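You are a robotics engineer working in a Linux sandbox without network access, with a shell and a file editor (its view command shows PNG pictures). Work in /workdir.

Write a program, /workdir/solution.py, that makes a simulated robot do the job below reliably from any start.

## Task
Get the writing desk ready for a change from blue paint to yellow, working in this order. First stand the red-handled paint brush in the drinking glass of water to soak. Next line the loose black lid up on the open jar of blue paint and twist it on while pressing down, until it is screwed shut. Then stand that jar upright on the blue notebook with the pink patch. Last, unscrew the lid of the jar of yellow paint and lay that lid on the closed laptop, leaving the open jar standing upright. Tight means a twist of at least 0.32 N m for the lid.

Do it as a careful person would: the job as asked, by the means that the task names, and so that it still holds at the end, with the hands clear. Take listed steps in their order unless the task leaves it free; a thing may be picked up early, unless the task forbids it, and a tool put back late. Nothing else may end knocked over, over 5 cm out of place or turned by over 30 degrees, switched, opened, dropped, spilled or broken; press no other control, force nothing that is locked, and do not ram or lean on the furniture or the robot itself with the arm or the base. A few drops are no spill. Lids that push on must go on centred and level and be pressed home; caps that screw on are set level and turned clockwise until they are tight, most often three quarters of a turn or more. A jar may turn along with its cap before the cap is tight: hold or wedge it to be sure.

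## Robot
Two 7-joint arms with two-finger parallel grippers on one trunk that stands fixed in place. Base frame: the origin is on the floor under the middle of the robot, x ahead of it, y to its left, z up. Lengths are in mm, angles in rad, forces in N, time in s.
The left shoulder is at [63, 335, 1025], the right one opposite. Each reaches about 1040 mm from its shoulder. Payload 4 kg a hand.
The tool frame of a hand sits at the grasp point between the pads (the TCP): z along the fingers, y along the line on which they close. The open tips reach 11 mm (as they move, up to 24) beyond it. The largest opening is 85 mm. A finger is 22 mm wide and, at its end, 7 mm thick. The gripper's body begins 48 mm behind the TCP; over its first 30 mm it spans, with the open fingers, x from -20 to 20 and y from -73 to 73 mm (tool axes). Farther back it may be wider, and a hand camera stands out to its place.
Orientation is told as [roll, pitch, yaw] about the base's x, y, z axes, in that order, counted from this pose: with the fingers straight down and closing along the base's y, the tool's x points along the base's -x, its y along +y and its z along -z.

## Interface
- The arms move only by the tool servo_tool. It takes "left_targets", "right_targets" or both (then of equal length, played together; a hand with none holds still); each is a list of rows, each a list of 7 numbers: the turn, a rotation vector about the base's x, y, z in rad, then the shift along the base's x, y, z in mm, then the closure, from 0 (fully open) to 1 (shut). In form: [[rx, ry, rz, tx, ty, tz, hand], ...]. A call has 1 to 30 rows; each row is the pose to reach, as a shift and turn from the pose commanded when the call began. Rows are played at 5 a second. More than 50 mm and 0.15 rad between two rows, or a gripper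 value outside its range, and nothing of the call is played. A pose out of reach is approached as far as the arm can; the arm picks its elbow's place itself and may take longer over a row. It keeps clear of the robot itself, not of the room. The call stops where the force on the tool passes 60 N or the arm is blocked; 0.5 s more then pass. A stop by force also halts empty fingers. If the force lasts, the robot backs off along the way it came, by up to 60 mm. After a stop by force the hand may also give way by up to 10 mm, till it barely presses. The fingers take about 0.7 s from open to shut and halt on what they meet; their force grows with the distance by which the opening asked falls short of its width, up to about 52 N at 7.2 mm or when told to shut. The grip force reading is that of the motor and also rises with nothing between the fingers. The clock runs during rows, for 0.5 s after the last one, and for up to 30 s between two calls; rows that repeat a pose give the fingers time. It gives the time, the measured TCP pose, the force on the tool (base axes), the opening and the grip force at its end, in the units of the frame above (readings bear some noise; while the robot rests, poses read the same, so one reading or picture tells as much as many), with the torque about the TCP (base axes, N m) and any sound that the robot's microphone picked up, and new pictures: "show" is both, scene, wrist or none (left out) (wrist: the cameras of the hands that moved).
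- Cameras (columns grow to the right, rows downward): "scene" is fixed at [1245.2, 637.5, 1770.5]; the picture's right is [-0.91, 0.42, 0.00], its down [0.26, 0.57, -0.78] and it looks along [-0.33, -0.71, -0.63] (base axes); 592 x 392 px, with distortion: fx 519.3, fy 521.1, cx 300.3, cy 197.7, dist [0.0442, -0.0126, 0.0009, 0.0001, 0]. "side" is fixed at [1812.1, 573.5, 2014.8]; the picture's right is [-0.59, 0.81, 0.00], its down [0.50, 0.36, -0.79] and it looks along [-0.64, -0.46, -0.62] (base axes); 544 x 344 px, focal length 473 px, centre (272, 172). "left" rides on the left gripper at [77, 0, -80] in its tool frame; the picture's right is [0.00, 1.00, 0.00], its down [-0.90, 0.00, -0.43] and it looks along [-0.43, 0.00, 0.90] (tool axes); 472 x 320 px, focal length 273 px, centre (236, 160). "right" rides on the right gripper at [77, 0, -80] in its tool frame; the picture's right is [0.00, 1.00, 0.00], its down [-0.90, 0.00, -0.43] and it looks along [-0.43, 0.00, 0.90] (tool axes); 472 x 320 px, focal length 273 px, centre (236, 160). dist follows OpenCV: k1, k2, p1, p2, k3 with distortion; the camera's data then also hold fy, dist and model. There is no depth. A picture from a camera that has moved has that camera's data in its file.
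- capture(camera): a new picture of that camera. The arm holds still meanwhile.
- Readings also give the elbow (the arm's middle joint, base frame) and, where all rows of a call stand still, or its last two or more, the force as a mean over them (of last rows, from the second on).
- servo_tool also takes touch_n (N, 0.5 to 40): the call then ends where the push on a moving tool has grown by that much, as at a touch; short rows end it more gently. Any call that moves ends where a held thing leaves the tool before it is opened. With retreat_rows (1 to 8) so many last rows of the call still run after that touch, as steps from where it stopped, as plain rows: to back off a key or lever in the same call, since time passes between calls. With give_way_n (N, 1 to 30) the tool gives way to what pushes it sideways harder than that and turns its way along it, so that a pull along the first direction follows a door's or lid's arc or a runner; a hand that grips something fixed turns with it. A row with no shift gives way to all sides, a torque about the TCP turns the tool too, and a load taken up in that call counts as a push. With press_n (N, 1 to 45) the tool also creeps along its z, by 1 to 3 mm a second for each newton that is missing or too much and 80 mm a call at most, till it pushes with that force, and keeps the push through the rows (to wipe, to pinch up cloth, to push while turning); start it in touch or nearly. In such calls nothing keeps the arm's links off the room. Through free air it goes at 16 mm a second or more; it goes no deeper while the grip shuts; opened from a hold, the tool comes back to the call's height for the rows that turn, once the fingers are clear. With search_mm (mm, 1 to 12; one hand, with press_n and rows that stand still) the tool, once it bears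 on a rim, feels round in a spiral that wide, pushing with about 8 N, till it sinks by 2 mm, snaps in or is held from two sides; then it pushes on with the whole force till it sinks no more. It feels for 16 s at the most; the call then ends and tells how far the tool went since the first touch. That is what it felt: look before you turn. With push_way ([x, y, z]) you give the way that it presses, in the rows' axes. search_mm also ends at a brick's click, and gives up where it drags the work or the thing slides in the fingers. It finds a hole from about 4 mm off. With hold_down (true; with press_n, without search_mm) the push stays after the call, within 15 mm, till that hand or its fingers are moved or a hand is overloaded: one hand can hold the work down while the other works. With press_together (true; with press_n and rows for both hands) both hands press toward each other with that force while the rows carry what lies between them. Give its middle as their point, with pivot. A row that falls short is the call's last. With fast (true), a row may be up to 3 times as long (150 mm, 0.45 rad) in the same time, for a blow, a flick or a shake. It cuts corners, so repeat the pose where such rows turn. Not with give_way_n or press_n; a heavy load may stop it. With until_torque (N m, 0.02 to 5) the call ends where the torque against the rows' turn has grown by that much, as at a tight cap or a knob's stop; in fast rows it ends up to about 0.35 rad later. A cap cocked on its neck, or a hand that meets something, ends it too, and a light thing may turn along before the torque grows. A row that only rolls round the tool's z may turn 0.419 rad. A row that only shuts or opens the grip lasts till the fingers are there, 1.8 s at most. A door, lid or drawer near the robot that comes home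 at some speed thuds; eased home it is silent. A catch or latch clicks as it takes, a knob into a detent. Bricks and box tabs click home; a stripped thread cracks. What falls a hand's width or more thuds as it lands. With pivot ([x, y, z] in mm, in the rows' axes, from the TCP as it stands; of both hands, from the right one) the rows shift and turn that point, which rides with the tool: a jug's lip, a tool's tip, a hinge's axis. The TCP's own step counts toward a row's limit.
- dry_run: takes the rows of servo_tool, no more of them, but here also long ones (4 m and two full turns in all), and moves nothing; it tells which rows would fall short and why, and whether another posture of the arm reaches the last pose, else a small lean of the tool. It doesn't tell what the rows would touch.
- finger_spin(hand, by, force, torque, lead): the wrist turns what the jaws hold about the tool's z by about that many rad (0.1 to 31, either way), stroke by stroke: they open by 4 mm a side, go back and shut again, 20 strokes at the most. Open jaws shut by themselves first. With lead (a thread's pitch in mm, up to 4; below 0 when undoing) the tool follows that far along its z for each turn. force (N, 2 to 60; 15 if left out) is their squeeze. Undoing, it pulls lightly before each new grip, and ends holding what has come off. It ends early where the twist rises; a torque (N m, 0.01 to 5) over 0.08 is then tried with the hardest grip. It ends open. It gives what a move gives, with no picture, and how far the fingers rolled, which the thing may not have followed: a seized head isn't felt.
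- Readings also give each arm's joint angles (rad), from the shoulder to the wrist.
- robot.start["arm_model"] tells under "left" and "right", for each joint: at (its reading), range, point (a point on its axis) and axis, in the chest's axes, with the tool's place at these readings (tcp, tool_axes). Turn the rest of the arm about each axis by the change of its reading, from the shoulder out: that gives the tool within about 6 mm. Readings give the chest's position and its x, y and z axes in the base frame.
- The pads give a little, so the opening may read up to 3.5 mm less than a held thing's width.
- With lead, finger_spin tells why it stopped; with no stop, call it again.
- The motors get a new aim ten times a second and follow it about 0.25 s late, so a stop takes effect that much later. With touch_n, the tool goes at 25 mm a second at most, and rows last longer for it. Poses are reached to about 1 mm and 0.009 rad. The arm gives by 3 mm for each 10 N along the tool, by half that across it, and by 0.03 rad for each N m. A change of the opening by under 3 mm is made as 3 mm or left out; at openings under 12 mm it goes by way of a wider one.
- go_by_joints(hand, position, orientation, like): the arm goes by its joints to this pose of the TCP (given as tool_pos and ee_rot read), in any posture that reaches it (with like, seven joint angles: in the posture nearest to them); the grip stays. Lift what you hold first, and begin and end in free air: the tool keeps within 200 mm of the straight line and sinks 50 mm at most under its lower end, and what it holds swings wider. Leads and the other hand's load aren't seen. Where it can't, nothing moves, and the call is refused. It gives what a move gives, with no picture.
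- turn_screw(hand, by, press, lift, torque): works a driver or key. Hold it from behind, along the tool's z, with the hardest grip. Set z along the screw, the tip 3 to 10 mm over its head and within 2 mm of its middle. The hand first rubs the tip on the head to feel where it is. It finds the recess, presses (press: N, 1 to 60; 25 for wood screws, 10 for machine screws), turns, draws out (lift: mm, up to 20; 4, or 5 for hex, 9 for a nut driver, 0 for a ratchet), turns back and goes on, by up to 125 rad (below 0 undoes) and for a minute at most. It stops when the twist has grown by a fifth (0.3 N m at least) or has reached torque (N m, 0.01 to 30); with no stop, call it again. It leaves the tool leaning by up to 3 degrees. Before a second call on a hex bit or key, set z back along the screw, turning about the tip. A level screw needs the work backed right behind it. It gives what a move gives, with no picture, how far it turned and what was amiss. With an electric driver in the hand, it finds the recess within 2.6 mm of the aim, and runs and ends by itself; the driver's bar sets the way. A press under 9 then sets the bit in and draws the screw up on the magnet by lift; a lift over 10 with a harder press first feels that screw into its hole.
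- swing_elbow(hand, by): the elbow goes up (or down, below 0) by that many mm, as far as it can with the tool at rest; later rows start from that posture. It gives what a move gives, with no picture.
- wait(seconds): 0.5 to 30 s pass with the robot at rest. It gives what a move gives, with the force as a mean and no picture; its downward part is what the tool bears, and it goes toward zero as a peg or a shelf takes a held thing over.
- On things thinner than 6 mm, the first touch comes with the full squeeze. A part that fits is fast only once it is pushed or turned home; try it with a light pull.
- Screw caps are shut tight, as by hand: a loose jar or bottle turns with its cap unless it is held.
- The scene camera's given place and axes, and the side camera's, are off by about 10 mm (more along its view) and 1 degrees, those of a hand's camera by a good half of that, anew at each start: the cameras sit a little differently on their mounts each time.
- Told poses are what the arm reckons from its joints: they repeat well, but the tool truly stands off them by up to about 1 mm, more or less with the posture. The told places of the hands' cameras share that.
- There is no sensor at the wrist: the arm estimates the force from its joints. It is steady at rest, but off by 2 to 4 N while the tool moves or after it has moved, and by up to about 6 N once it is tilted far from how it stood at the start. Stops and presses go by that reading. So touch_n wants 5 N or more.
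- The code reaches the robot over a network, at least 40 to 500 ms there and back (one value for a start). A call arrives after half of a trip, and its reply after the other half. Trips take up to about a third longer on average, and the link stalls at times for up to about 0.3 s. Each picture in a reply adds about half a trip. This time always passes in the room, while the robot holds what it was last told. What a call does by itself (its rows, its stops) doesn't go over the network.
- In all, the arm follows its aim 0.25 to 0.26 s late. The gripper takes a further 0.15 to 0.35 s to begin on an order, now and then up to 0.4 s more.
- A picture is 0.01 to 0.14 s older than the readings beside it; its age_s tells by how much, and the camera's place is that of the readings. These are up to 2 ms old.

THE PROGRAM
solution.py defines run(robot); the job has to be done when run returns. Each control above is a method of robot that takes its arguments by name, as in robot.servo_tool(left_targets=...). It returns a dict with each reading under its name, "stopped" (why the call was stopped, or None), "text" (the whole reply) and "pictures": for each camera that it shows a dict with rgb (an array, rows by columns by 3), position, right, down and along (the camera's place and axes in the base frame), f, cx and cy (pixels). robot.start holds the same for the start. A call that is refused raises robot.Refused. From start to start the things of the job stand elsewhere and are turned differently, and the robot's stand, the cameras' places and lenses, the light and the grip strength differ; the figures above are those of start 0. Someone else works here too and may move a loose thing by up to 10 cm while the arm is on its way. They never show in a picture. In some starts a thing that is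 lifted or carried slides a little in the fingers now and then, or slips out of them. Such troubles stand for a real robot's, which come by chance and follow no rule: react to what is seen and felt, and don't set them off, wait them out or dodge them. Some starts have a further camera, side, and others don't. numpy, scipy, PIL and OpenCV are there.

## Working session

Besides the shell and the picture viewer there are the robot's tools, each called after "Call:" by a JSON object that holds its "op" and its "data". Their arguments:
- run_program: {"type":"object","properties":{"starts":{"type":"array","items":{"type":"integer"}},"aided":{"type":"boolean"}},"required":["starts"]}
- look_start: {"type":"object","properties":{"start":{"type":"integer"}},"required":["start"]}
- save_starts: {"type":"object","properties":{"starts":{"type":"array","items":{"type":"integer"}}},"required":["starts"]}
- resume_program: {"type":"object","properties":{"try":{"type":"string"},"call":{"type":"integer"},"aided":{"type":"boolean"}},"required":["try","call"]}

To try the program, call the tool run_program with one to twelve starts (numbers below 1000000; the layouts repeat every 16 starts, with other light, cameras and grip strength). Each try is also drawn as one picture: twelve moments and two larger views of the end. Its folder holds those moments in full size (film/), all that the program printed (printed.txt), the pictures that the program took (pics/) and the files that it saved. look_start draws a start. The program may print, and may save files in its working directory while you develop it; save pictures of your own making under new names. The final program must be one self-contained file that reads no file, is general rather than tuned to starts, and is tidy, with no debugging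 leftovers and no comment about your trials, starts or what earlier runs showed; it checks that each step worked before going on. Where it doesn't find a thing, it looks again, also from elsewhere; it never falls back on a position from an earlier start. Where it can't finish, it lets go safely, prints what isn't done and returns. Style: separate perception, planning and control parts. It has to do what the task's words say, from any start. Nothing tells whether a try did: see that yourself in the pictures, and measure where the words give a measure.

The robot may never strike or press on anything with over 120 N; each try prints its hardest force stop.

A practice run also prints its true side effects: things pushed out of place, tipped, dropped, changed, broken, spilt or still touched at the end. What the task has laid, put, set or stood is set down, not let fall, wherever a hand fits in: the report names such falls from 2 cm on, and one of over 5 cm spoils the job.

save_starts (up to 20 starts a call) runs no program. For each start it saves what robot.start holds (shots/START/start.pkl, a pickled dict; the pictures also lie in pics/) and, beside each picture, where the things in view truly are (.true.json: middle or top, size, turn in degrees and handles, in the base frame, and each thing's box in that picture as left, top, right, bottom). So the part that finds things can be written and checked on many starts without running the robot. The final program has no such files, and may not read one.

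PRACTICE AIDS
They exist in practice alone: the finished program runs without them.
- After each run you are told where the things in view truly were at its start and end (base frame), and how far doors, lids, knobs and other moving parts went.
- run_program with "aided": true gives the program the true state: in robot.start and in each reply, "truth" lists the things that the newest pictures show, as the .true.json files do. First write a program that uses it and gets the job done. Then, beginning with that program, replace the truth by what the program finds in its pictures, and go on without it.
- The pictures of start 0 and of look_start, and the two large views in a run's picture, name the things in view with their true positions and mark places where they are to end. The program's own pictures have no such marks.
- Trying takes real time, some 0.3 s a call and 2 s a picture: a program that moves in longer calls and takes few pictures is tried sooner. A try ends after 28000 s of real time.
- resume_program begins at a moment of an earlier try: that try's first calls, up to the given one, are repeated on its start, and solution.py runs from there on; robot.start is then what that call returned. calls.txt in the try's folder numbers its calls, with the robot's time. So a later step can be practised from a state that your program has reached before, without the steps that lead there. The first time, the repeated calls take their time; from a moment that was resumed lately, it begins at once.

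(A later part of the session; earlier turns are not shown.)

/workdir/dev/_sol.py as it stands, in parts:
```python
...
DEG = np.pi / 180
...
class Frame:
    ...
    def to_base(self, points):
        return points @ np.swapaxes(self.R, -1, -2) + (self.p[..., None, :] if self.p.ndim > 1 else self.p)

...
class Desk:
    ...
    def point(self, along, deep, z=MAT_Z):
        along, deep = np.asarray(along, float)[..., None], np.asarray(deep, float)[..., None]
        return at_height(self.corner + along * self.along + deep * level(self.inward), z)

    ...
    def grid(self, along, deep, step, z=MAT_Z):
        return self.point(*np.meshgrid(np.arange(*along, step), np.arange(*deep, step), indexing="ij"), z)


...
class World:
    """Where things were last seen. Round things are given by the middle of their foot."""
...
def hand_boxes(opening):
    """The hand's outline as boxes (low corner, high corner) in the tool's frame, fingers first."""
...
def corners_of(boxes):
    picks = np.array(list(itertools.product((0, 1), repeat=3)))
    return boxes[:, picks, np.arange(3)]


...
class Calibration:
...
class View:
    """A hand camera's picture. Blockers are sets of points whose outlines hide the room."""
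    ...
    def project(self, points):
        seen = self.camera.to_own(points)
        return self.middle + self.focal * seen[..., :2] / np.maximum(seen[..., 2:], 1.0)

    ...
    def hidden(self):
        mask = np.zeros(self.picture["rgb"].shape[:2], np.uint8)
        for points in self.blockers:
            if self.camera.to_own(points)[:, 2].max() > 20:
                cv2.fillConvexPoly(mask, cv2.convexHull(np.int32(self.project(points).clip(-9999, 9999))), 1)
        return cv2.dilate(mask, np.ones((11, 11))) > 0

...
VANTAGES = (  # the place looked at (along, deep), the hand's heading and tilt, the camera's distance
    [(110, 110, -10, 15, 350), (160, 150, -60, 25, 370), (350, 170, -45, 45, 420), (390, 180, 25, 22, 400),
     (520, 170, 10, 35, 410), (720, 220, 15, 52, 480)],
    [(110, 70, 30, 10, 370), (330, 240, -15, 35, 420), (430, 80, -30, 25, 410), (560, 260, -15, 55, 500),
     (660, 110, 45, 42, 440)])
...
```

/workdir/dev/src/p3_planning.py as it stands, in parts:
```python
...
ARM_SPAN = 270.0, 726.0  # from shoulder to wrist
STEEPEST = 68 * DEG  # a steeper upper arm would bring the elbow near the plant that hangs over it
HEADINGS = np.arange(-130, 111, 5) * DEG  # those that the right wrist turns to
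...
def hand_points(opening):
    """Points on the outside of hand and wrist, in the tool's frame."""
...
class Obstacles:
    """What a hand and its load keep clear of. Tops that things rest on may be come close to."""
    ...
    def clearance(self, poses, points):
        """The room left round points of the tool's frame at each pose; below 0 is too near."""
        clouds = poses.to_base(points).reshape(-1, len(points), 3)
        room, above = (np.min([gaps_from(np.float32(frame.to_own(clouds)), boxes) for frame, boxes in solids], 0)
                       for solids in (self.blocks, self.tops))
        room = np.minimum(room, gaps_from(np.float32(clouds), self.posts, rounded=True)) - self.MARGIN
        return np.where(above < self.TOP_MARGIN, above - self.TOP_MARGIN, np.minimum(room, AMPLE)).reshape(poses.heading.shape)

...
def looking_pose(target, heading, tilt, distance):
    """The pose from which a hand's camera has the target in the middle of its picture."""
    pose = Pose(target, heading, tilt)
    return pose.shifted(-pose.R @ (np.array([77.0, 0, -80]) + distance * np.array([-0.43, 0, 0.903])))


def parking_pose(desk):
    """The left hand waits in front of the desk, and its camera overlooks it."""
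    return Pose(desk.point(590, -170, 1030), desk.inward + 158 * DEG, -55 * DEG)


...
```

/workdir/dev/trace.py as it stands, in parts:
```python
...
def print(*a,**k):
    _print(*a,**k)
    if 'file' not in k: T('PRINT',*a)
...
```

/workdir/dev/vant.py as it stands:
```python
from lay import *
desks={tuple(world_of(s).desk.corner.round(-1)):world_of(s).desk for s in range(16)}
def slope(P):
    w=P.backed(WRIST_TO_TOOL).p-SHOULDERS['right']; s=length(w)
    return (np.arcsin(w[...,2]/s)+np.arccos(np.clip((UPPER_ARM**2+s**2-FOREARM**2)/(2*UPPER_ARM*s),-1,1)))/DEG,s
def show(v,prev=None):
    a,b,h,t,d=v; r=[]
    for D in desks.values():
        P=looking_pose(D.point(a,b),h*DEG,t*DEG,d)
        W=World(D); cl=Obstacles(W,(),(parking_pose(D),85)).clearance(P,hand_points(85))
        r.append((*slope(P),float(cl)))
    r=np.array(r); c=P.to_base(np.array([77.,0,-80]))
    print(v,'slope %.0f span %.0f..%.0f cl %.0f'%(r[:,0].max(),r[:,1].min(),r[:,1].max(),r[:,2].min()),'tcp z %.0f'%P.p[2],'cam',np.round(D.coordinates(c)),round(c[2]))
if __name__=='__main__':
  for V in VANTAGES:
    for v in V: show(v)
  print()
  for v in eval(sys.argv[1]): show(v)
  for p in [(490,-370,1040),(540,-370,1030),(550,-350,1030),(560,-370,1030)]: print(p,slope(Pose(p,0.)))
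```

```bash
cd /workdir/dev; sed -i 's/^STEEPEST = 68 /STEEPEST = 73.5 /' src/p3_planning.py; cat > t18.py <<'E'
from vant import *
D0=list(desks.values())[0]
def fake(P):
    R=P.R@CAM.R; c=dict(position=P.to_base(CAM.p),right=R[:,0],down=R[:,1],along=R[:,2],f=273,cx=236,cy=160,rgb=np.zeros((320,472,3),np.uint8))
    return View(c,list(P.to_base(corners_of(hand_boxes(85)[:7]))),Calibration(np.zeros(6),np.ones(3)))
def seen(v,G):
    V=fake(looking_pose(D0.point(*v[:2]),v[2]*DEG,v[3]*DEG,v[4])); p=V.project(G).astype(int)
    ok=(p[...,0]>4)&(p[...,0]<468)&(p[...,1]>4)&(p[...,1]<316); return ok&~V.hidden[p[...,1].clip(0,319),p[...,0].clip(0,471)]
def okay(v):
    for D in desks.values():
        P=looking_pose(D.point(*v[:2]),v[2]*DEG,v[3]*DEG,v[4]); s,sp=slope(P)
        if s>72 or sp>705: return False
    return min(Obstacles(World(D),(),(parking_pose(D),85)).clearance(looking_pose(D.point(*v[:2]),v[2]*DEG,v[3]*DEG,v[4]),hand_points(85)) for D in desks.values())>=15 and P.p[2]>=985
def cover(vs):
    G=D0.grid((-40,860),(-100,440),30,770); n=sum(seen(v,G)*1 for v in vs)
    for row in n.T[::-1]: print(''.join(map(str,row)))
if __name__=='__main__':
  cover(VANTAGES[0])
  for name,reg,A,B in(('nb',((-20,260),(-70,240)),(80,110,140,170,200),(50,80,110,140,170)),('back',((240,520),(150,410)),(300,340,380,420),(200,240,280)),('far',((480,860),(100,410)),(560,620),(220,260,300))):
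    G=D0.grid(*reg,14,770); out=[]
    for v in itertools.product(A,B,range(-90,91,15),range(0,56,5),range(320,501,20)):
        P=looking_pose(list(desks.values())[3].point(*v[:2]),v[2]*DEG,v[3]*DEG,v[4])
        if slope(P)[0]<72 and P.p[2]>=985 and slope(P)[1]<630: out.append((round(seen(v,G).mean(),2),v))
    out.sort(reverse=True); got={}
    for c,v in out[:2500]:
        if v[2] not in got and okay(v): got[v[2]]=(c,v)
    print(name,list(got.values()))
E
time python3 t18.py
```

```text
111111222223344444443333222111
122111112244444544443333322111
222211222344444433333333322111
223333222334444433333333331111
233333322223344433334333332111
233333343333334443344333332111
233333444433334444444433332211
223333444444344444444433322221
223333344445544443444443322221
123333344445554444444443322222
223333344444444544344443222222
222333323444344444234444222222
222333223444344333223444222222
221232222444434333222343112222
211122222443321333111322212222
111122211422222332112222212222
011122000111101111111221112211
000111000011101111112111121111
nb [(np.float64(1.0), (200, 110, 90, 5, 500)), (np.float64(1.0), (200, 110, -90, 50, 460)), (np.float64(1.0), (200, 80, 45, 5, 460)), (np.float64(1.0), (200, 80, -75, 55, 500)), (np.float64(1.0), (200, 50, 60, 5, 500)), (np.float64(1.0), (200, 50, -60, 55, 500)), (np.float64(1.0), (170, 110, 75, 5, 500)), (np.float64(1.0), (170, 50, 0, 5, 480)), (np.float64(1.0), (140, 80, 30, 5, 500)), (np.float64(1.0), (140, 50, 15, 0, 460))]
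back [(np.float64(1.0), (420, 280, -15, 35, 500)), (np.float64(1.0), (420, 280, -30, 40, 500)), (np.float64(1.0), (420, 240, 0, 30, 500)), (np.float64(1.0), (420, 240, -45, 55, 500)), (np.float64(1.0), (420, 240, -60, 55, 400)), (np.float64(1.0), (380, 200, 15, 25, 460)), (np.float64(1.0), (340, 200, 30, 55, 400)), (np.float64(0.97), (340, 200, -75, 45, 360))]
far [(np.float64(1.0), (620, 300, 15, 45, 500)), (np.float64(1.0), (620, 260, 0, 55, 480)), (np.float64(1.0), (620, 260, -15, 55, 500)), (np.float64(1.0), (620, 220, 30, 55, 500)), (np.float64(1.0), (620, 220, -30, 55, 500))]
real	0m33.745s
user	0m31.212s
sys	0m1.658s
```

```bash
cd /workdir/dev; cat > t19.py <<'E'
from t18 import *
DN=[D for D in desks.values() if D.corner[0]==min(E.corner[0] for E in desks.values())][0]
for name,reg,A,B,dm in(('nb',((-20,260),(-70,240)),(80,110,140,170,200),(50,80,110,140,170),401),('back',((240,520),(150,410)),(300,340,380,420),(200,240,280),441)):
    G=D0.grid(*reg,14,770); out=[]
    for v in itertools.product(A,B,range(-90,91,15),range(0,56,5),range(340,dm,20)):
        P=looking_pose(DN.point(*v[:2]),v[2]*DEG,v[3]*DEG,v[4])
        if slope(P)[0]<72 and P.p[2]>=1015 and slope(P)[1]<630: out.append((float(round(seen(v,G).mean()-v[4]/4000-v[3]/1000,2)),v))
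    out.sort(reverse=True); got={}
    for c,v in out[:1500]:
        if v[2] not in got and okay(v): got[v[2]]=(c,v)
    print(name)
    for c,v in got.values(): print(c,end=' '); show(v)
G=D0.grid((-20,260),(-70,240),14,770); print([seen(v,G).mean().round(2) for v in VANTAGES[0]])
E
python3 t19.py
```

```text
nb
0.89 (200, 80, 45, 0, 400) slope 64 span 591..681 cl 20 tcp z 1042 cam [372.  80.] 1122
0.89 (170, 140, 90, 0, 400) slope 71 span 553..643 cl 20 tcp z 1042 cam [292.  18.] 1122
0.89 (170, 50, 0, 0, 400) slope 66 span 580..673 cl 16 tcp z 1042 cam [292. 172.] 1122
0.89 (140, 140, 75, 5, 400) slope 71 span 554..647 cl 20 tcp z 1049 cam [261.  70.] 1136
0.89 (140, 50, 15, 0, 400) slope 70 span 559..651 cl 20 tcp z 1042 cam [289. 136.] 1122
0.89 (110, 140, 60, 0, 400) slope 69 span 560..653 cl 16 tcp z 1042 cam [276.  95.] 1122
0.89 (110, 80, 30, 0, 400) slope 71 span 553..646 cl 20 tcp z 1042 cam [276. 125.] 1122
0.87 (140, 80, -90, 35, 380) slope 71 span 492..568 cl 20 tcp z 1026 cam [185.  35.] 1136
0.86 (200, 50, -75, 45, 400) slope 65 span 499..552 cl 20 tcp z 1027 cam [267. -66.] 1138
0.85 (200, 50, -15, 5, 380) slope 71 span 540..632 cl 17 tcp z 1031 cam [266. 165.] 1117
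back
0.88 (420, 200, -45, 30, 380) slope 55 span 612..695 cl 20 tcp z 1032 cam [420. 170.] 1140
0.88 (380, 280, -15, 25, 360) slope 57 span 600..698 cl 20 tcp z 1016 cam [381. 283.] 1121
0.88 (380, 240, 0, 25, 400) slope 63 span 591..686 cl 17 tcp z 1056 cam [382. 242.] 1161
0.88 (380, 240, -30, 30, 380) slope 63 span 561..651 cl 20 tcp z 1032 cam [372. 211.] 1140
0.87 (380, 200, 15, 25, 420) slope 66 span 584..677 cl 18 tcp z 1076 cam [383. 202.] 1181
0.87 (380, 200, -60, 35, 380) slope 53 span 611..691 cl 20 tcp z 1026 cam [396. 139.] 1136
0.82 (300, 200, -75, 35, 420) slope 55 span 624..704 cl 20 tcp z 1066 cam [335. 140.] 1175
[np.float64(0.96), np.float64(0.85), np.float64(0.56), np.float64(0.25), np.float64(0.0), np.float64(0.0)]
```

```bash
cd /workdir/dev; wc -l src/*; cat src/p1_geometry.py src/p3_planning.py
```

```text
  232 src/p1_geometry.py
  443 src/p2_perception.py
  440 src/p3_planning.py
  144 src/p4_control.py
  275 src/p5_skills.py
  144 src/p6_job.py
 1678 total
"""Change a writing desk over from blue paint to yellow.

The right hand fetches, sets down and twists; the left hand steadies a jar near the desk's
front edge and lends its camera. The parts below are: geometry, perception, planning, control
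and the job itself. Lengths are in mm and angles in rad, in the robot's base frame.
"""
import copy
import itertools
from dataclasses import dataclass, replace
from functools import cached_property, lru_cache

import cv2
import numpy as np
from scipy import ndimage, optimize, sparse
from scipy.sparse.csgraph import dijkstra
from scipy.spatial.transform import Rotation

# ======================================================================================
# Geometry: sizes of the things, poses and the desk's frame
# ======================================================================================

DEG = np.pi / 180
UP = np.array([0.0, 0.0, 1.0])

DESK_Z, MAT_Z, NOTEBOOK_Z, LAPTOP_Z = 760.0, 761.0, 772.0, 778.0  # heights of the tops
NOTEBOOK_SIZE, LAPTOP_SIZE = (200.0, 170.0), (310.0, 220.0)
LID_RADIUS, LID_HEIGHT, THREAD_PITCH = 25.5, 14.3, 4.0
JAR_RADIUS, JAR_HEIGHT, CAPPED_HEIGHT = 30.0, 68.0, 72.0
GLASS_RADIUS, GLASS_HEIGHT, GLASS_FLOOR = 42.0, 125.0, 9.0
BRUSH_LENGTH, BRUSH_RADIUS = 240.0, 4.2
FULL_OPENING = 85.0


class Trouble(Exception):
    """A step did not go as planned and has to be looked at afresh."""


def unit(vector):
    return vector / np.linalg.norm(vector, axis=-1, keepdims=True)


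def length(vector):
    return np.linalg.norm(vector, axis=-1)


def level(heading):
    """The horizontal unit vector(s) of the given heading(s)."""
    heading = np.asarray(heading, float)
    return np.stack([np.cos(heading), np.sin(heading), np.zeros_like(heading)], -1)


def heading_of(vector):
    return np.arctan2(vector[..., 1], vector[..., 0])


def wrapped(angle):
    return (angle + np.pi) % (2 * np.pi) - np.pi


def at_height(point, z):
    point = np.array(point, float)
    point[..., 2] = z
    return point


def apart(a, b):
    """Horizontal distance."""
    return length((a - b)[..., :2])


class Frame:
    """One frame, or an array of them: origin p and axes R (as columns)."""

    def __init__(self, p, R):
        self.p, self.R = np.asarray(p, float), R

    def to_base(self, points):
        return points @ np.swapaxes(self.R, -1, -2) + (self.p[..., None, :] if self.p.ndim > 1 else self.p)

    def to_own(self, points):
        return (points - self.p) @ self.R


class Pose(Frame):
    """Tool poses: the camera's side faces a heading, and the fingers tilt from straight down toward it."""

    def __init__(self, p, heading, tilt=0.0):
        shape = np.broadcast_shapes(np.shape(p)[:-1], np.shape(heading), np.shape(tilt))
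        self.heading, self.tilt = np.broadcast_to(heading, shape), np.broadcast_to(tilt, shape)
        ahead, cos, sin = level(self.heading), np.cos(self.tilt)[..., None], np.sin(self.tilt)[..., None]
        x, z = cos * ahead + sin * UP, sin * ahead - cos * UP
        super().__init__(np.broadcast_to(p, shape + (3,)), np.stack([x, np.cross(z, x), z], -1))

    def __getitem__(self, index):
        return Pose(self.p[index], self.heading[index], self.tilt[index])

    def shifted(self, shift):
        return Pose(self.p + shift, self.heading, self.tilt)

    def backed(self, distance):
        """Drawn back along the fingers."""
        return self.shifted(-np.asarray(distance)[..., None] * self.R[..., 2])

    def turned(self, angle, pivot):
        """Turned about the vertical through the pivot."""
        arm = self.p - pivot
        swung = length(arm[..., :2])[..., None] * level(heading_of(arm) + angle)
        return Pose(pivot + swung + arm * UP, self.heading + angle, self.tilt)


def sampled(route, step, turn):
    """Poses along the straight legs of a route, without its first one."""
    knots = [np.r_[pose.p, pose.heading, pose.tilt] for pose in route]
    legs = []
    for a, b in zip(knots, knots[1:]):
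        count = int(np.ceil(max(length((b - a)[:3]) / step, length((b - a)[3:]) / turn, 0.5)))
        legs.append(np.linspace(a, b, count + 1)[1:])
    knots = np.concatenate(legs)
    return Pose(knots[:, :3], knots[:, 3], knots[:, 4])


@dataclass
class Desk:
    """The desk's frame: from its front corner at the window, along the front edge and in depth."""
    corner: np.ndarray
    inward: float  # heading from the front edge to the wall

    @property
    def along(self):
        return level(self.inward + np.pi / 2)

    def point(self, along, deep, z=MAT_Z):
        along, deep = np.asarray(along, float)[..., None], np.asarray(deep, float)[..., None]
        return at_height(self.corner + along * self.along + deep * level(self.inward), z)

    def coordinates(self, point):
        return (point - self.corner) @ self.along, (point - self.corner) @ level(self.inward)

    def grid(self, along, deep, step, z=MAT_Z):
        return self.point(*np.meshgrid(np.arange(*along, step), np.arange(*deep, step), indexing="ij"), z)


@dataclass
class Slab:
    """A flat rectangular thing: the middle of its top, the heading of its long side, its size."""
    top: np.ndarray
    heading: float
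    size: tuple

    def inset(self, point):
        """How far inside the outline a point lies."""
        offset = point - self.top
        return np.minimum(self.size[0] / 2 - abs(offset @ level(self.heading)),
                          self.size[1] / 2 - abs(offset @ level(self.heading + np.pi / 2)))


@dataclass
class Brush:
    tip: np.ndarray  # the end of the bristles
    end: np.ndarray  # the end of the handle

    @property
    def axis(self):
        return unit(self.end - self.tip)

    @property
    def heading(self):
        return heading_of(self.axis)

    @property
    def foot(self):
        """The point under the middle of a brush that lies."""
        return self.at(BRUSH_LENGTH / 2) - BRUSH_RADIUS * UP

    @property
    def standing(self):
        return self.axis[2] > 0.5

    def at(self, distances):
        """Points so far from the tip."""
        return self.tip + np.asarray(distances, float)[..., None] * self.axis

    def mapped(self, change):
        """The same brush in other coordinates."""
        return Brush(*change(np.array([self.tip, self.end])))


@dataclass
class World:
    """Where things were last seen. Round things are given by the middle of their foot."""
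    desk: Desk = None
    notebook: Slab = None
    laptop: Slab = None
    brush: Brush = None
    glass: np.ndarray = None
    blue_jar: np.ndarray = None
    yellow_jar: np.ndarray = None
    lid: np.ndarray = None  # the lid that lies loose
    capped: frozenset = frozenset()  # the names of the jars that have a lid on

    def surface(self, point):
        """The height of what a thing rests on at this place."""
        z = np.full(np.shape(point)[:-1], MAT_Z)
        for slab in (self.notebook, self.laptop):
            if slab is not None:
                z = np.where(slab.inset(point) > 0, slab.top[2], z)
        return z


FINGER_BOXES = 7  # so many of a hand's boxes, from the first, are fingers and palm
WRIST_BOXES = np.array([[(-40, -40, -200), (40, 40, -95)], [(-50, -50, -370), (50, 50, -200)]], float)


def tip_reach(opening):
    """How far the finger tips stand beyond the tool's point at this opening."""
    return np.sqrt(57.0 ** 2 - (opening / 2 - 4.9) ** 2) - 32.5


def hand_boxes(opening):
    """The hand's outline as boxes (low corner, high corner) in the tool's frame, fingers first."""
    tip, half, knuckle = tip_reach(opening), opening / 2, 58.0 + 0.22 * opening
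    fingers = [((-11, half, tip - 10), (11, half + 7, tip)),
               ((-11, half, tip - 41), (11, half + 13, tip - 10)),
               ((-17, min(half, 30), -100), (17, knuckle, tip - 41))]
    mirrored = [((a[0], -b[1], a[2]), (b[0], -a[1], b[2])) for a, b in fingers]
    body = [((-20, -30, -95), (20, 30, -48)),  # palm
            ((-62, -18, -132), (-36, 18, -80)),  # connector
            ((66, -17, -125), (102, 17, -86)),  # camera
            ((38, -6, -135), (66, 6, -108)),  # its stalk
            ((38, -46, -200), (88, 46, -138))]  # wrist module
    return np.array(fingers + mirrored + body, float)



# ======================================================================================
# Planning: clearance, grips, routes and the place where a jar is worked on
# ======================================================================================

SHOULDERS = {"left": np.array([63.0, 335.0, 1025.0]), "right": np.array([63.0, -335.0, 1025.0])}
UPPER_ARM, FOREARM, WRIST_TO_TOOL = 420.8, 314.4, 309.3
ARM_SPAN = 270.0, 726.0  # from shoulder to wrist
STEEPEST = 73.5 * DEG  # a steeper upper arm would bring the elbow near the plant that hangs over it
HEADINGS = np.arange(-130, 111, 5) * DEG  # those that the right wrist turns to
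AMPLE = 20.0  # more clearance than this makes no difference
STANDOFF = 90.0  # a hand takes its last look from so far behind a grip
JAR_OPENING, LID_OPENING, BRUSH_OPENING, REGRIP_OPENING = 78.0, 66.0, 36.0, 61.0
BRUSH_GRIP, BRUSH_LEAN = 55.0, 15 * DEG  # where it is held, from its middle; how it leans into the glass
BRUSH_HOVER = 140.0  # from so high up it is let down into the glass
CELL, CARRY_LIFTS = 14.0, np.array([16.0, 30.0, 90.0, 150.0])  # the lattice on which things are carried

BULK = {"lid": (LID_RADIUS, LID_HEIGHT), "glass": (GLASS_RADIUS + 2, GLASS_HEIGHT + 2),  # radius and height
        "blue_jar": (JAR_RADIUS, CAPPED_HEIGHT), "yellow_jar": (JAR_RADIUS, CAPPED_HEIGHT)}

# Low and high corners (along, deep, height) in the desk's frame, with room to spare
DESK_TOP = [(0, 0, 600), (1400, 440, MAT_Z)]
FURNITURE = [[(-5, 235, 700), (255, 440, 810)],  # tray
             [(-10, 260, 700), (120, 440, 1400)],  # lamp's arm
             [(0, 215, 1095), (240, 440, 1400)],  # lamp's head
             [(-400, 412, 700), (1400, 600, 1800)],  # wall, with what hangs on it
             [(-400, 352, 1095), (1400, 600, 1800)],  # shelves
             [(-600, -120, 600), (-120, 600, 1070)],  # window sill and plants
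             [(950, 0, 700), (1400, 440, 920)],  # far end of the desk
             [(370, -590, 400), (870, -395, 950)]]  # chair's back


def reachable(side, poses):
    wrist = poses.backed(WRIST_TO_TOOL).p - SHOULDERS[side]
    span = length(wrist)
    bend = np.arccos(np.clip((UPPER_ARM ** 2 + span ** 2 - FOREARM ** 2) / (2 * UPPER_ARM * span), -1, 1))
    return (span > ARM_SPAN[0]) & (span < ARM_SPAN[1]) & (np.arcsin(wrist[..., 2] / span) + bend < STEEPEST)


def rings(middles, radius):
    return (middles[:, None] + radius * level(np.arange(12) * 30 * DEG)).reshape(-1, 3)


@lru_cache(maxsize=None)
def hand_points(opening):
    """Points on the outside of hand and wrist, in the tool's frame."""
    points = [rings(-np.arange(95, 200, 26)[:, None] * UP, 40), rings(-np.arange(230, 370, 33)[:, None] * UP, 50)]
    for low, high in hand_boxes(opening):
        steps = (np.linspace(a, b, 2 + int((b - a) / 24)) for a, b in zip(low, high))
        points.append(np.stack(np.meshgrid(*steps), -1).reshape(-1, 3))
    return np.concatenate(points)


def outline_of(name, foot):
    """Points on the outside of a round thing."""
    radius, height = BULK[name]
    return rings(foot + np.linspace(0, height, 2 + int(height / 30))[:, None] * UP, radius)


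def distance_from(gaps):
    """The signed distance from a solid, given the gap along each of its axes."""
    return length(np.maximum(gaps, 0)) + np.minimum(gaps.max(-1), 0)


def gaps_from(clouds, boxes, rounded=False):
    """How near each cloud of points comes to some boxes, or to the upright cylinders that fill them."""
    gaps = np.full(len(clouds), 2 * AMPLE)
    spans = [(clouds.min(axis) - 2 * AMPLE, clouds.max(axis) + 2 * AMPLE) for axis in (1, 0)]
    for low, high in np.float32(boxes):
        near_clouds, near_points = (np.all((most > low) & (least < high), -1) for least, most in spans)
        offsets, half = abs(clouds[near_clouds][:, near_points] - (low + high) / 2), (high - low) / 2
        if rounded:
            offsets, half = np.stack([length(offsets[..., :2]), offsets[..., 2]], -1), half[1:]
        gaps[near_clouds] = np.minimum(gaps[near_clouds], distance_from(offsets - half).min(-1, initial=np.inf))
    return gaps


class Obstacles:
    """What a hand and its load keep clear of. Tops that things rest on may be come close to."""

    MARGIN, TOP_MARGIN = 5.0, 1.5

    def __init__(self, world, without=(), hand=None):
        self.desk = world.desk
        desk = Frame(at_height(world.desk.corner, 0), np.stack([world.desk.along, level(world.desk.inward), UP], -1))
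        self.tops, self.blocks, self.posts = [(desk, [DESK_TOP])], [(desk, FURNITURE)], []
        for slab in (world.notebook, world.laptop):
            if slab is not None:
                half = np.array(slab.size) / 2 + self.MARGIN
                frame = Frame(slab.top, Rotation.from_rotvec(slab.heading * UP).as_matrix())
                self.tops.append((frame, [[(*-half, -30), (*half, 0)]]))
        for name, (radius, height) in BULK.items():
            foot = getattr(world, name)
            if name not in without and foot is not None:
                self.posts.append((foot - (radius, radius, 0), foot + (radius, radius, height)))
        if "brush" not in without and world.brush is not None:
            start, size = (140, 16) if world.brush.standing else (0, 8)
            self.posts += [(point - size, point + size) for point in world.brush.at(np.arange(start, BRUSH_LENGTH + 1, 20))]
        if hand is not None:
            pose, opening = hand
            self.blocks.append((pose, np.r_[hand_boxes(opening), WRIST_BOXES]))

    def clearance(self, poses, points):
        """The room left round points of the tool's frame at each pose; below 0 is too near."""
        clouds = poses.to_base(points).reshape(-1, len(points), 3)
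        room, above = (np.min([gaps_from(np.float32(frame.to_own(clouds)), boxes) for frame, boxes in solids], 0)
                       for solids in (self.blocks, self.tops))
        room = np.minimum(room, gaps_from(np.float32(clouds), self.posts, rounded=True)) - self.MARGIN
        return np.where(above < self.TOP_MARGIN, above - self.TOP_MARGIN, np.minimum(room, AMPLE)).reshape(poses.heading.shape)

    def room(self, side, poses, points):
        """As clearance, with poses out of the arm's reach counted as blocked."""
        room, within = np.full(poses.heading.shape, -np.inf), reachable(side, poses)
        if within.any():
            room[within] = self.clearance(poses[within], points)
        return room

    def approach_room(self, side, grips, opening, standoff=STANDOFF):
        """The least room of an open hand on its way in to each grip."""
        return np.min([self.room(side, grips.backed(back), hand_points(opening))
< truncated lines 362-381 >
..."""
    return pinch(foot + np.asarray(place)[..., None] * level(heading), wrapped(heading + turn), tilt, 2 * BRUSH_RADIUS, 1.2)


def holding_grip(foot, heading):
    """The left hand lies nearly level round a jar, with its camera hanging beyond the desk's edge."""
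    return Pose(foot + 27 * UP - 8 * level(heading), heading + np.pi, -85 * DEG)


def neck_grip(foot, heading, tilt):
    return lid_grip(lid_on(foot), heading, tilt)


def glass_grip(foot, heading, tilt):
    return Pose(foot + 52 * UP, heading, tilt)


@dataclass(frozen=True)
class Handle:
    """A way for the right hand to take a round thing."""
    grip: callable
    opening: float  # on the way in
    width: float
    tilts: tuple  # the least and the most, in degrees


LID_HANDLE = Handle(lid_grip, LID_OPENING, 50.0, (0, 60))
UPRIGHT_LID_HANDLE = replace(LID_HANDLE, tilts=(0, 0))
JAR_HANDLES = Handle(jar_grip, JAR_OPENING, 58.0, (0, 60)), Handle(neck_grip, LID_OPENING, 47.0, (0, 44))
HANDLES = {"lid": [LID_HANDLE], "blue_jar": JAR_HANDLES, "yellow_jar": JAR_HANDLES,
           "glass": [Handle(glass_grip, FULL_OPENING, 72.0, (72, 80))]}


def lid_on(jar):
    """The foot of a lid that is screwed onto this jar."""
    return jar + (CAPPED_HEIGHT - LID_HEIGHT) * UP


def looking_pose(target, heading, tilt, distance):
    """The pose from which a hand's camera has the target in the middle of its picture."""
    pose = Pose(target, heading, tilt)
    return pose.shifted(-pose.R @ (np.array([77.0, 0, -80]) + distance * np.array([-0.43, 0, 0.903])))


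def parking_pose(desk):
    """The left hand waits in front of the desk, and its camera overlooks it."""
    return Pose(desk.point(590, -170, 1030), desk.inward + 158 * DEG, -55 * DEG)


def plan_travel(side, start, goal, obstacles, points):
    """Waypoints of a short way with a stop above or behind each end, roomier away from the ends."""
    ends = [(end.p, float(obstacles.clearance(end, points))) for end in (start, goal)]

    def stops(end):
        home, front = unit(at_height(SHOULDERS[side] - end.p, 0)), -level(obstacles.desk.inward)
        return [end.shifted(rise * UP + pulled) for rise in (0, 50, 110, 180, 260)
                for pulled in (0, 70 * home, 180 * home, 70 * front, 160 * front)]

    def free(leg, growth, most):
        poses = sampled(leg, 12, 0.08)
        needed = np.min([np.minimum(room + growth * length(poses.p - end), most) for end, room in ends], 0) - 0.5
        within = reachable(side, poses) | (length(poses.p - start.p) < 25)
        return within.all() and np.all(obstacles.clearance(poses, points) >= needed)

    for demands in ((0.1, AMPLE), (0.05, 8.0), (0.0, 0.0)):
        firsts = [stop for stop in stops(start) if free((start, stop), *demands)]
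        lasts = [stop for stop in stops(goal) if free((stop, goal), *demands)]
        for leg in sorted(itertools.product(firsts, lasts),
                          key=lambda leg: length(np.diff([start.p, leg[0].p, leg[1].p, goal.p], axis=0)).sum()):
            if free(leg, *demands):
                return [*leg, goal]
    raise Trouble(f"there is no free way for the {side} hand")


def free_grips(handle, foot, obstacles):
    """A few free grips, from upright to slanting, that are roomy and easy on the wrist."""
    grips = []
    for least in range(handle.tilts[0], handle.tilts[1] + 1, 12):
        poses = handle.grip(foot, *np.meshgrid(HEADINGS, np.arange(least, min(least + 8, handle.tilts[1]) + 1, 4) * DEG))
        room = obstacles.approach_room("right", poses, handle.opening)
        merit = np.where(room >= 0, room - 0.04 * abs(poses.heading / DEG + 10) - 0.1 * poses.tilt / DEG, -np.inf)
        if room.max() >= 0:
            grips.append(poses[peak(merit)])
    return grips


@dataclass
class Carry:
    """How a round thing is taken, the waypoints of the hand, and where the thing's foot ends."""
    name: str
    handle: Handle
    grip: Pose
    route: list = None
    foot: np.ndarray = None


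def plan_carry(world, name, cost_of, obstacles, grip=None):
    """A low way for a round thing to a good place, so that it would not fall far if it slipped.

    cost_of(feet) rates the places, inf where one will not do. The grip is chosen unless the thing
    is held already. Gives a Carry, or None.
    """
    foot = getattr(world, name)
    cells = [steps_through(here, *span, CELL) for here, span in zip(world.desk.coordinates(foot), ((35, 900), (34, 400)))]
    feet = world.desk.point(*np.meshgrid(*cells, indexing="ij"))
    feet[..., 2] = world.surface(feet)
    costs = cost_of(feet)
    if not np.isfinite(costs).any():
        return None
    choices = [Carry(name, handle, pose) for handle in HANDLES[name]
               for pose in ([grip] if grip else free_grips(handle, foot, obstacles))]
    for height, choice in itertools.product(np.unique(np.maximum(MAT_Z + CARRY_LIFTS, foot[2] + 8)), choices):
        carry = search_lattice(choice, foot, obstacles, feet, costs, height)
        if carry:
            return carry
    return None


def steps_through(here, low, high, step):
    """Evenly spaced values from about low to about high, one of which is the given one."""
    return here + step * np.arange(min(0, int((low - here) / step)), max(0, int((high - here) / step)) + 1)


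def search_lattice(carry, foot, obstacles, feet, costs, height):
    """The cheapest way at this height over a lattice of headings and places, or None."""
    grip, handle = carry.grip, carry.handle
    points = np.r_[hand_points(handle.width), grip.to_own(outline_of(carry.name, foot))]
    turns = steps_through(0.0, *(HEADINGS[[0, -1]] - grip.heading) * (carry.name != "glass"), 15 * DEG)
    landed = grip.turned(turns[:, None, None], foot).shifted(feet - foot)
    goals = np.broadcast_to(np.isfinite(costs), landed.heading.shape).copy()
    goals[goals] = obstacles.room("right", landed[goals].shifted(3 * UP), points) >= 0
    goals[goals] = obstacles.approach_room("right", landed[goals], handle.opening) >= 1
    if not goals.any():
        return None
    poses = landed.shifted((height - feet[..., 2:]) * UP)
    room = np.array([obstacles.room("right", poses[turn], points) for turn in range(len(turns))])
    origin = (np.argmin(abs(turns)), *peak(-apart(feet, foot)))
    room[origin] = max(room[origin], 0)
    distances, previous = shortest_ways(room, origin, (2 * CELL, CELL, CELL))
    totals = np.where(goals, distances + costs, np.inf)
    if not np.isfinite(totals.min()):
        return None
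    nodes = [np.argmin(totals)]
    while previous[nodes[0]] >= 0:
        nodes.insert(0, previous[nodes[0]])
    route, end = poses[np.unravel_index(nodes, room.shape)], feet[peak(-totals)[1:]]
    lowered = route.shifted(min(0.0, end[2] + CARRY_LIFTS[0] - height) * UP)
    descent = max(np.flatnonzero(obstacles.room("right", lowered, points) < 4), default=-1) + 1
    return replace(carry, route=[*route[:descent + 1], *lowered[descent:]], foot=end)


def shortest_ways(room, origin, spacing):
    """Distances from the origin through the free nodes of a lattice; narrow places count more."""
    index, toll = np.arange(room.size).reshape(room.shape), 1 + 4 * ramp(room.ravel(), AMPLE, 0)
    starts, ends, weights = [], [], []
    for move in ((1, 0, 0), (0, 1, 0), (0, 0, 1), (0, 1, 1), (0, 1, -1)):
        a, b = (index[tuple(slice(max(0, -way * d), size - max(0, way * d)) for d, size in zip(move, room.shape))].ravel()
                for way in (1, -1))
        free = (room.flat[a] >= 0) & (room.flat[b] >= 0)
        starts.append(a[free])
        ends.append(b[free])
        weights.append(length(np.multiply(move, spacing)) * (toll[a] + toll[b])[free] / 2)
    graph = sparse.csr_matrix((np.concatenate(weights), (np.concatenate(starts), np.concatenate(ends))), (room.size,) * 2)
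    distances, previous = dijkstra(graph, False, index[tuple(origin)], return_predecessors=True)
    return distances.reshape(room.shape), previous


def slab_costs(slab, feet):
    """Rates places on a slab: well inside its outline, and the nearer to its middle the better."""
    return np.where(slab.inset(feet) >= 42, 12 * np.maximum(0, 80 - slab.inset(feet)), np.inf)


@dataclass
class Station:
    """How a jar is worked on where it stands: the left hand's grip, the right hand's tilt and sweep."""
    hold: Pose
    tilt: float
    sweep: tuple  # the lowest and the highest heading

    @property
    def span(self):
        return self.sweep[1] - self.sweep[0]


def plan_station(world, name, tilts):
    """The station with the first of the tilts that leaves a useful sweep; None if there is none."""
    jar = getattr(world, name)
    holds = holding_grip(jar, world.desk.inward + np.array([0, -12, 12, -24, 24]) * DEG)
    room = Obstacles(world, [name]).approach_room("left", holds, JAR_OPENING)
    if room.max() < 0:
        return None
    hold = holds[np.argmax(np.minimum(room, 6))]
    holder = hold, 2 * JAR_RADIUS
    if name not in world.capped and not free_grips(UPRIGHT_LID_HANDLE, world.lid, Obstacles(world, ["lid"], holder)):
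        return None
    obstacles = Obstacles(world, [name], holder)
    for tilt in tilts:
        runs, count = ndimage.label(obstacles.approach_room("right", neck_grip(jar, HEADINGS, tilt), LID_OPENING) >= 1)
        if count:
            run = HEADINGS[runs == 1 + np.argmax(np.bincount(runs)[1:])]
            run = np.sort(run[np.argsort(abs(run + 10 * DEG))[:25]])
            if run[-1] - run[0] > 38 * DEG:
                return Station(hold, tilt, (run[0], run[-1]))
    return None


def station_costs(world, name, tilts, feet):
    """Rates places near the front edge by the sweep that the right hand would have there."""
    along, deep = world.desk.coordinates(feet)
    costs = np.full(along.shape, np.inf)
    for cell in zip(*np.nonzero((deep > 58) & (deep < 88) & (along > 250) & (along < 650))):
        station = plan_station(replace(world, **{name: feet[cell]}), name, tilts)
        if station:
            costs[cell] = 2 * (120 - station.span / DEG)
    return costs


def glass_costs(world, name, feet):
    """Rates places close to the glass's own by the room that they leave for the hand at a jar."""
    jar = getattr(world, name)
    hand = jar + 50 * unit(at_height(SHOULDERS["right"] - jar, 0))
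    return np.where((apart(feet, world.glass) < 43) & (feet[..., 2] == MAT_Z), -20 * apart(feet, hand), np.inf)


def tilt_for_laptop(world):
    """The least tilt of a grip on the lid with which the right hand reaches onto the laptop."""
    feet = world.desk.grid((300, 900), (34, 400), 8, LAPTOP_Z)
    feet = feet[world.laptop.inset(feet) > 52]
    headings = heading_of(feet - SHOULDERS["right"])
    tilts = np.arange(0, 61, 6) * DEG
    return min((tilt for tilt in tilts if reachable("right", lid_grip(feet, headings, tilt)).any()), default=tilts[-1])


def regrip_costs(world, feet):
    """Rates places on the mat where the lid can be taken anew, with a grip that reaches the laptop."""
    grips = lid_grip(feet, heading_of(feet - SHOULDERS["right"]), tilt_for_laptop(world))
    room = Obstacles(world, ["lid"]).approach_room("right", grips, LID_OPENING)
    along, deep = world.desk.coordinates(feet)
    free = (room >= 8) & (along > 270) & (deep > 70) & (world.laptop.inset(feet) < -55)
    return np.where(free, -0.5 * world.laptop.inset(feet), np.inf)


def brush_points(brush):
    return brush.at(np.linspace(0, BRUSH_LENGTH, 25))


def brush_room(obstacles, grips):
    """The room of the open hand on its way in to each grip; none where the wrist does not turn so far."""
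    turnable = (grips.heading >= HEADINGS[0]) & (grips.heading <= HEADINGS[-1])
    return np.where(turnable, obstacles.approach_room("right", grips, BRUSH_OPENING), -np.inf)


def gripped_brush(brush, place, turn):
    """A lying brush once the closing fingers have swung it into line."""
    heading = brush.heading + wrapped(2 * turn) / 2
    return brush_at(brush.foot + place * (level(brush.heading) - level(heading)), heading)


def plan_brush_fetch(world, obstacles):
    """For a brush that lies awkwardly: a grip (place, turn, tilt), and the pose that lays it on the notebook."""
    brush, notebook = world.brush, world.notebook
    places, turns, tilts = np.meshgrid(np.arange(-60, 61, 20), np.add.outer([0, 180], np.arange(-45, 46, 15)) * DEG,
                                       np.arange(0, 56, 5) * DEG)
    room = brush_room(obstacles, brush_grip(brush.foot, brush.heading, places, turns, tilts))
    merit = np.where(room >= 0, room - 0.1 * abs(places) - 0.2 * (abs(wrapped(2 * turns)) + tilts) / DEG, -np.inf)
    feet = notebook.top + square_grid(60, 20).reshape(-1, 1, 3)
    feet, headings = feet[notebook.inset(feet[:, 0]) > 40], HEADINGS[::2]
    handy = brush_room(obstacles, brush_grip(feet, headings))
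    for choice in np.argsort(-merit, None)[:min(np.sum(room >= 0), 60)]:
        place, turn, tilt = places.flat[choice], turns.flat[choice], tilts.flat[choice]
        grip = brush_grip(brush.foot, brush.heading, place, turn, tilt)
        points = grip.to_own(brush_points(gripped_brush(brush, place, turn)))
        landings = brush_grip(feet, headings, place, turn - wrapped(2 * turn) / 2, tilt)
        free = np.min([handy, brush_room(obstacles, landings), obstacles.clearance(landings, points)], 0)
        if free.max() >= 0 and obstacles.clearance(grip.shifted(15 * UP), points) >= 0:
            ease = np.minimum(free, 12) + 0.05 * notebook.inset(feet) - 0.04 * abs(landings.heading / DEG + 20)
            return (place, turn, tilt), landings[peak(np.where(free >= 0, ease, -np.inf))]
    raise Trouble("the brush lies out of reach")


def soaking_pose(glass, heading, held):
    """The hand's pose with the tip of the brush (given in the tool's frame) just over the glass's floor."""
    tip = glass + (GLASS_FLOOR + 3) * UP - 5 * level(heading)
    pose = Pose(tip, heading, np.pi / 2 - BRUSH_LEAN - np.arctan2(-held.axis[2], held.axis[0]))
    return pose.shifted(-pose.R @ held.tip)


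def plan_lean(world, held, obstacles):
    """The heading toward which the brush is to lean in the glass: away from the work to come."""
    headings = np.arange(-70, 61, 5) * DEG
    poses = soaking_pose(world.glass, headings, held)
    points = np.r_[hand_points(BRUSH_OPENING), brush_points(held)]
    room = np.min([obstacles.room("right", poses.shifted(rise * UP), points) for rise in (0, BRUSH_HOVER / 2, BRUSH_HOVER)]
                  + [obstacles.approach_room("right", poses, BRUSH_OPENING)], 0)
    ends = world.glass + 90 * level(headings)
    away = sum(np.minimum(apart(ends, jar), 200) for jar in (world.blue_jar, world.yellow_jar))
    merit = np.where(room >= 0, 5 * room + away + 0.5 * np.minimum(world.desk.coordinates(ends)[1], 280), -np.inf)
    if not np.isfinite(merit.max()):
        raise Trouble("there is no room for the hand at the glass")
    return headings[np.argmax(merit - 0.2 * abs(headings / DEG + 10))]
```

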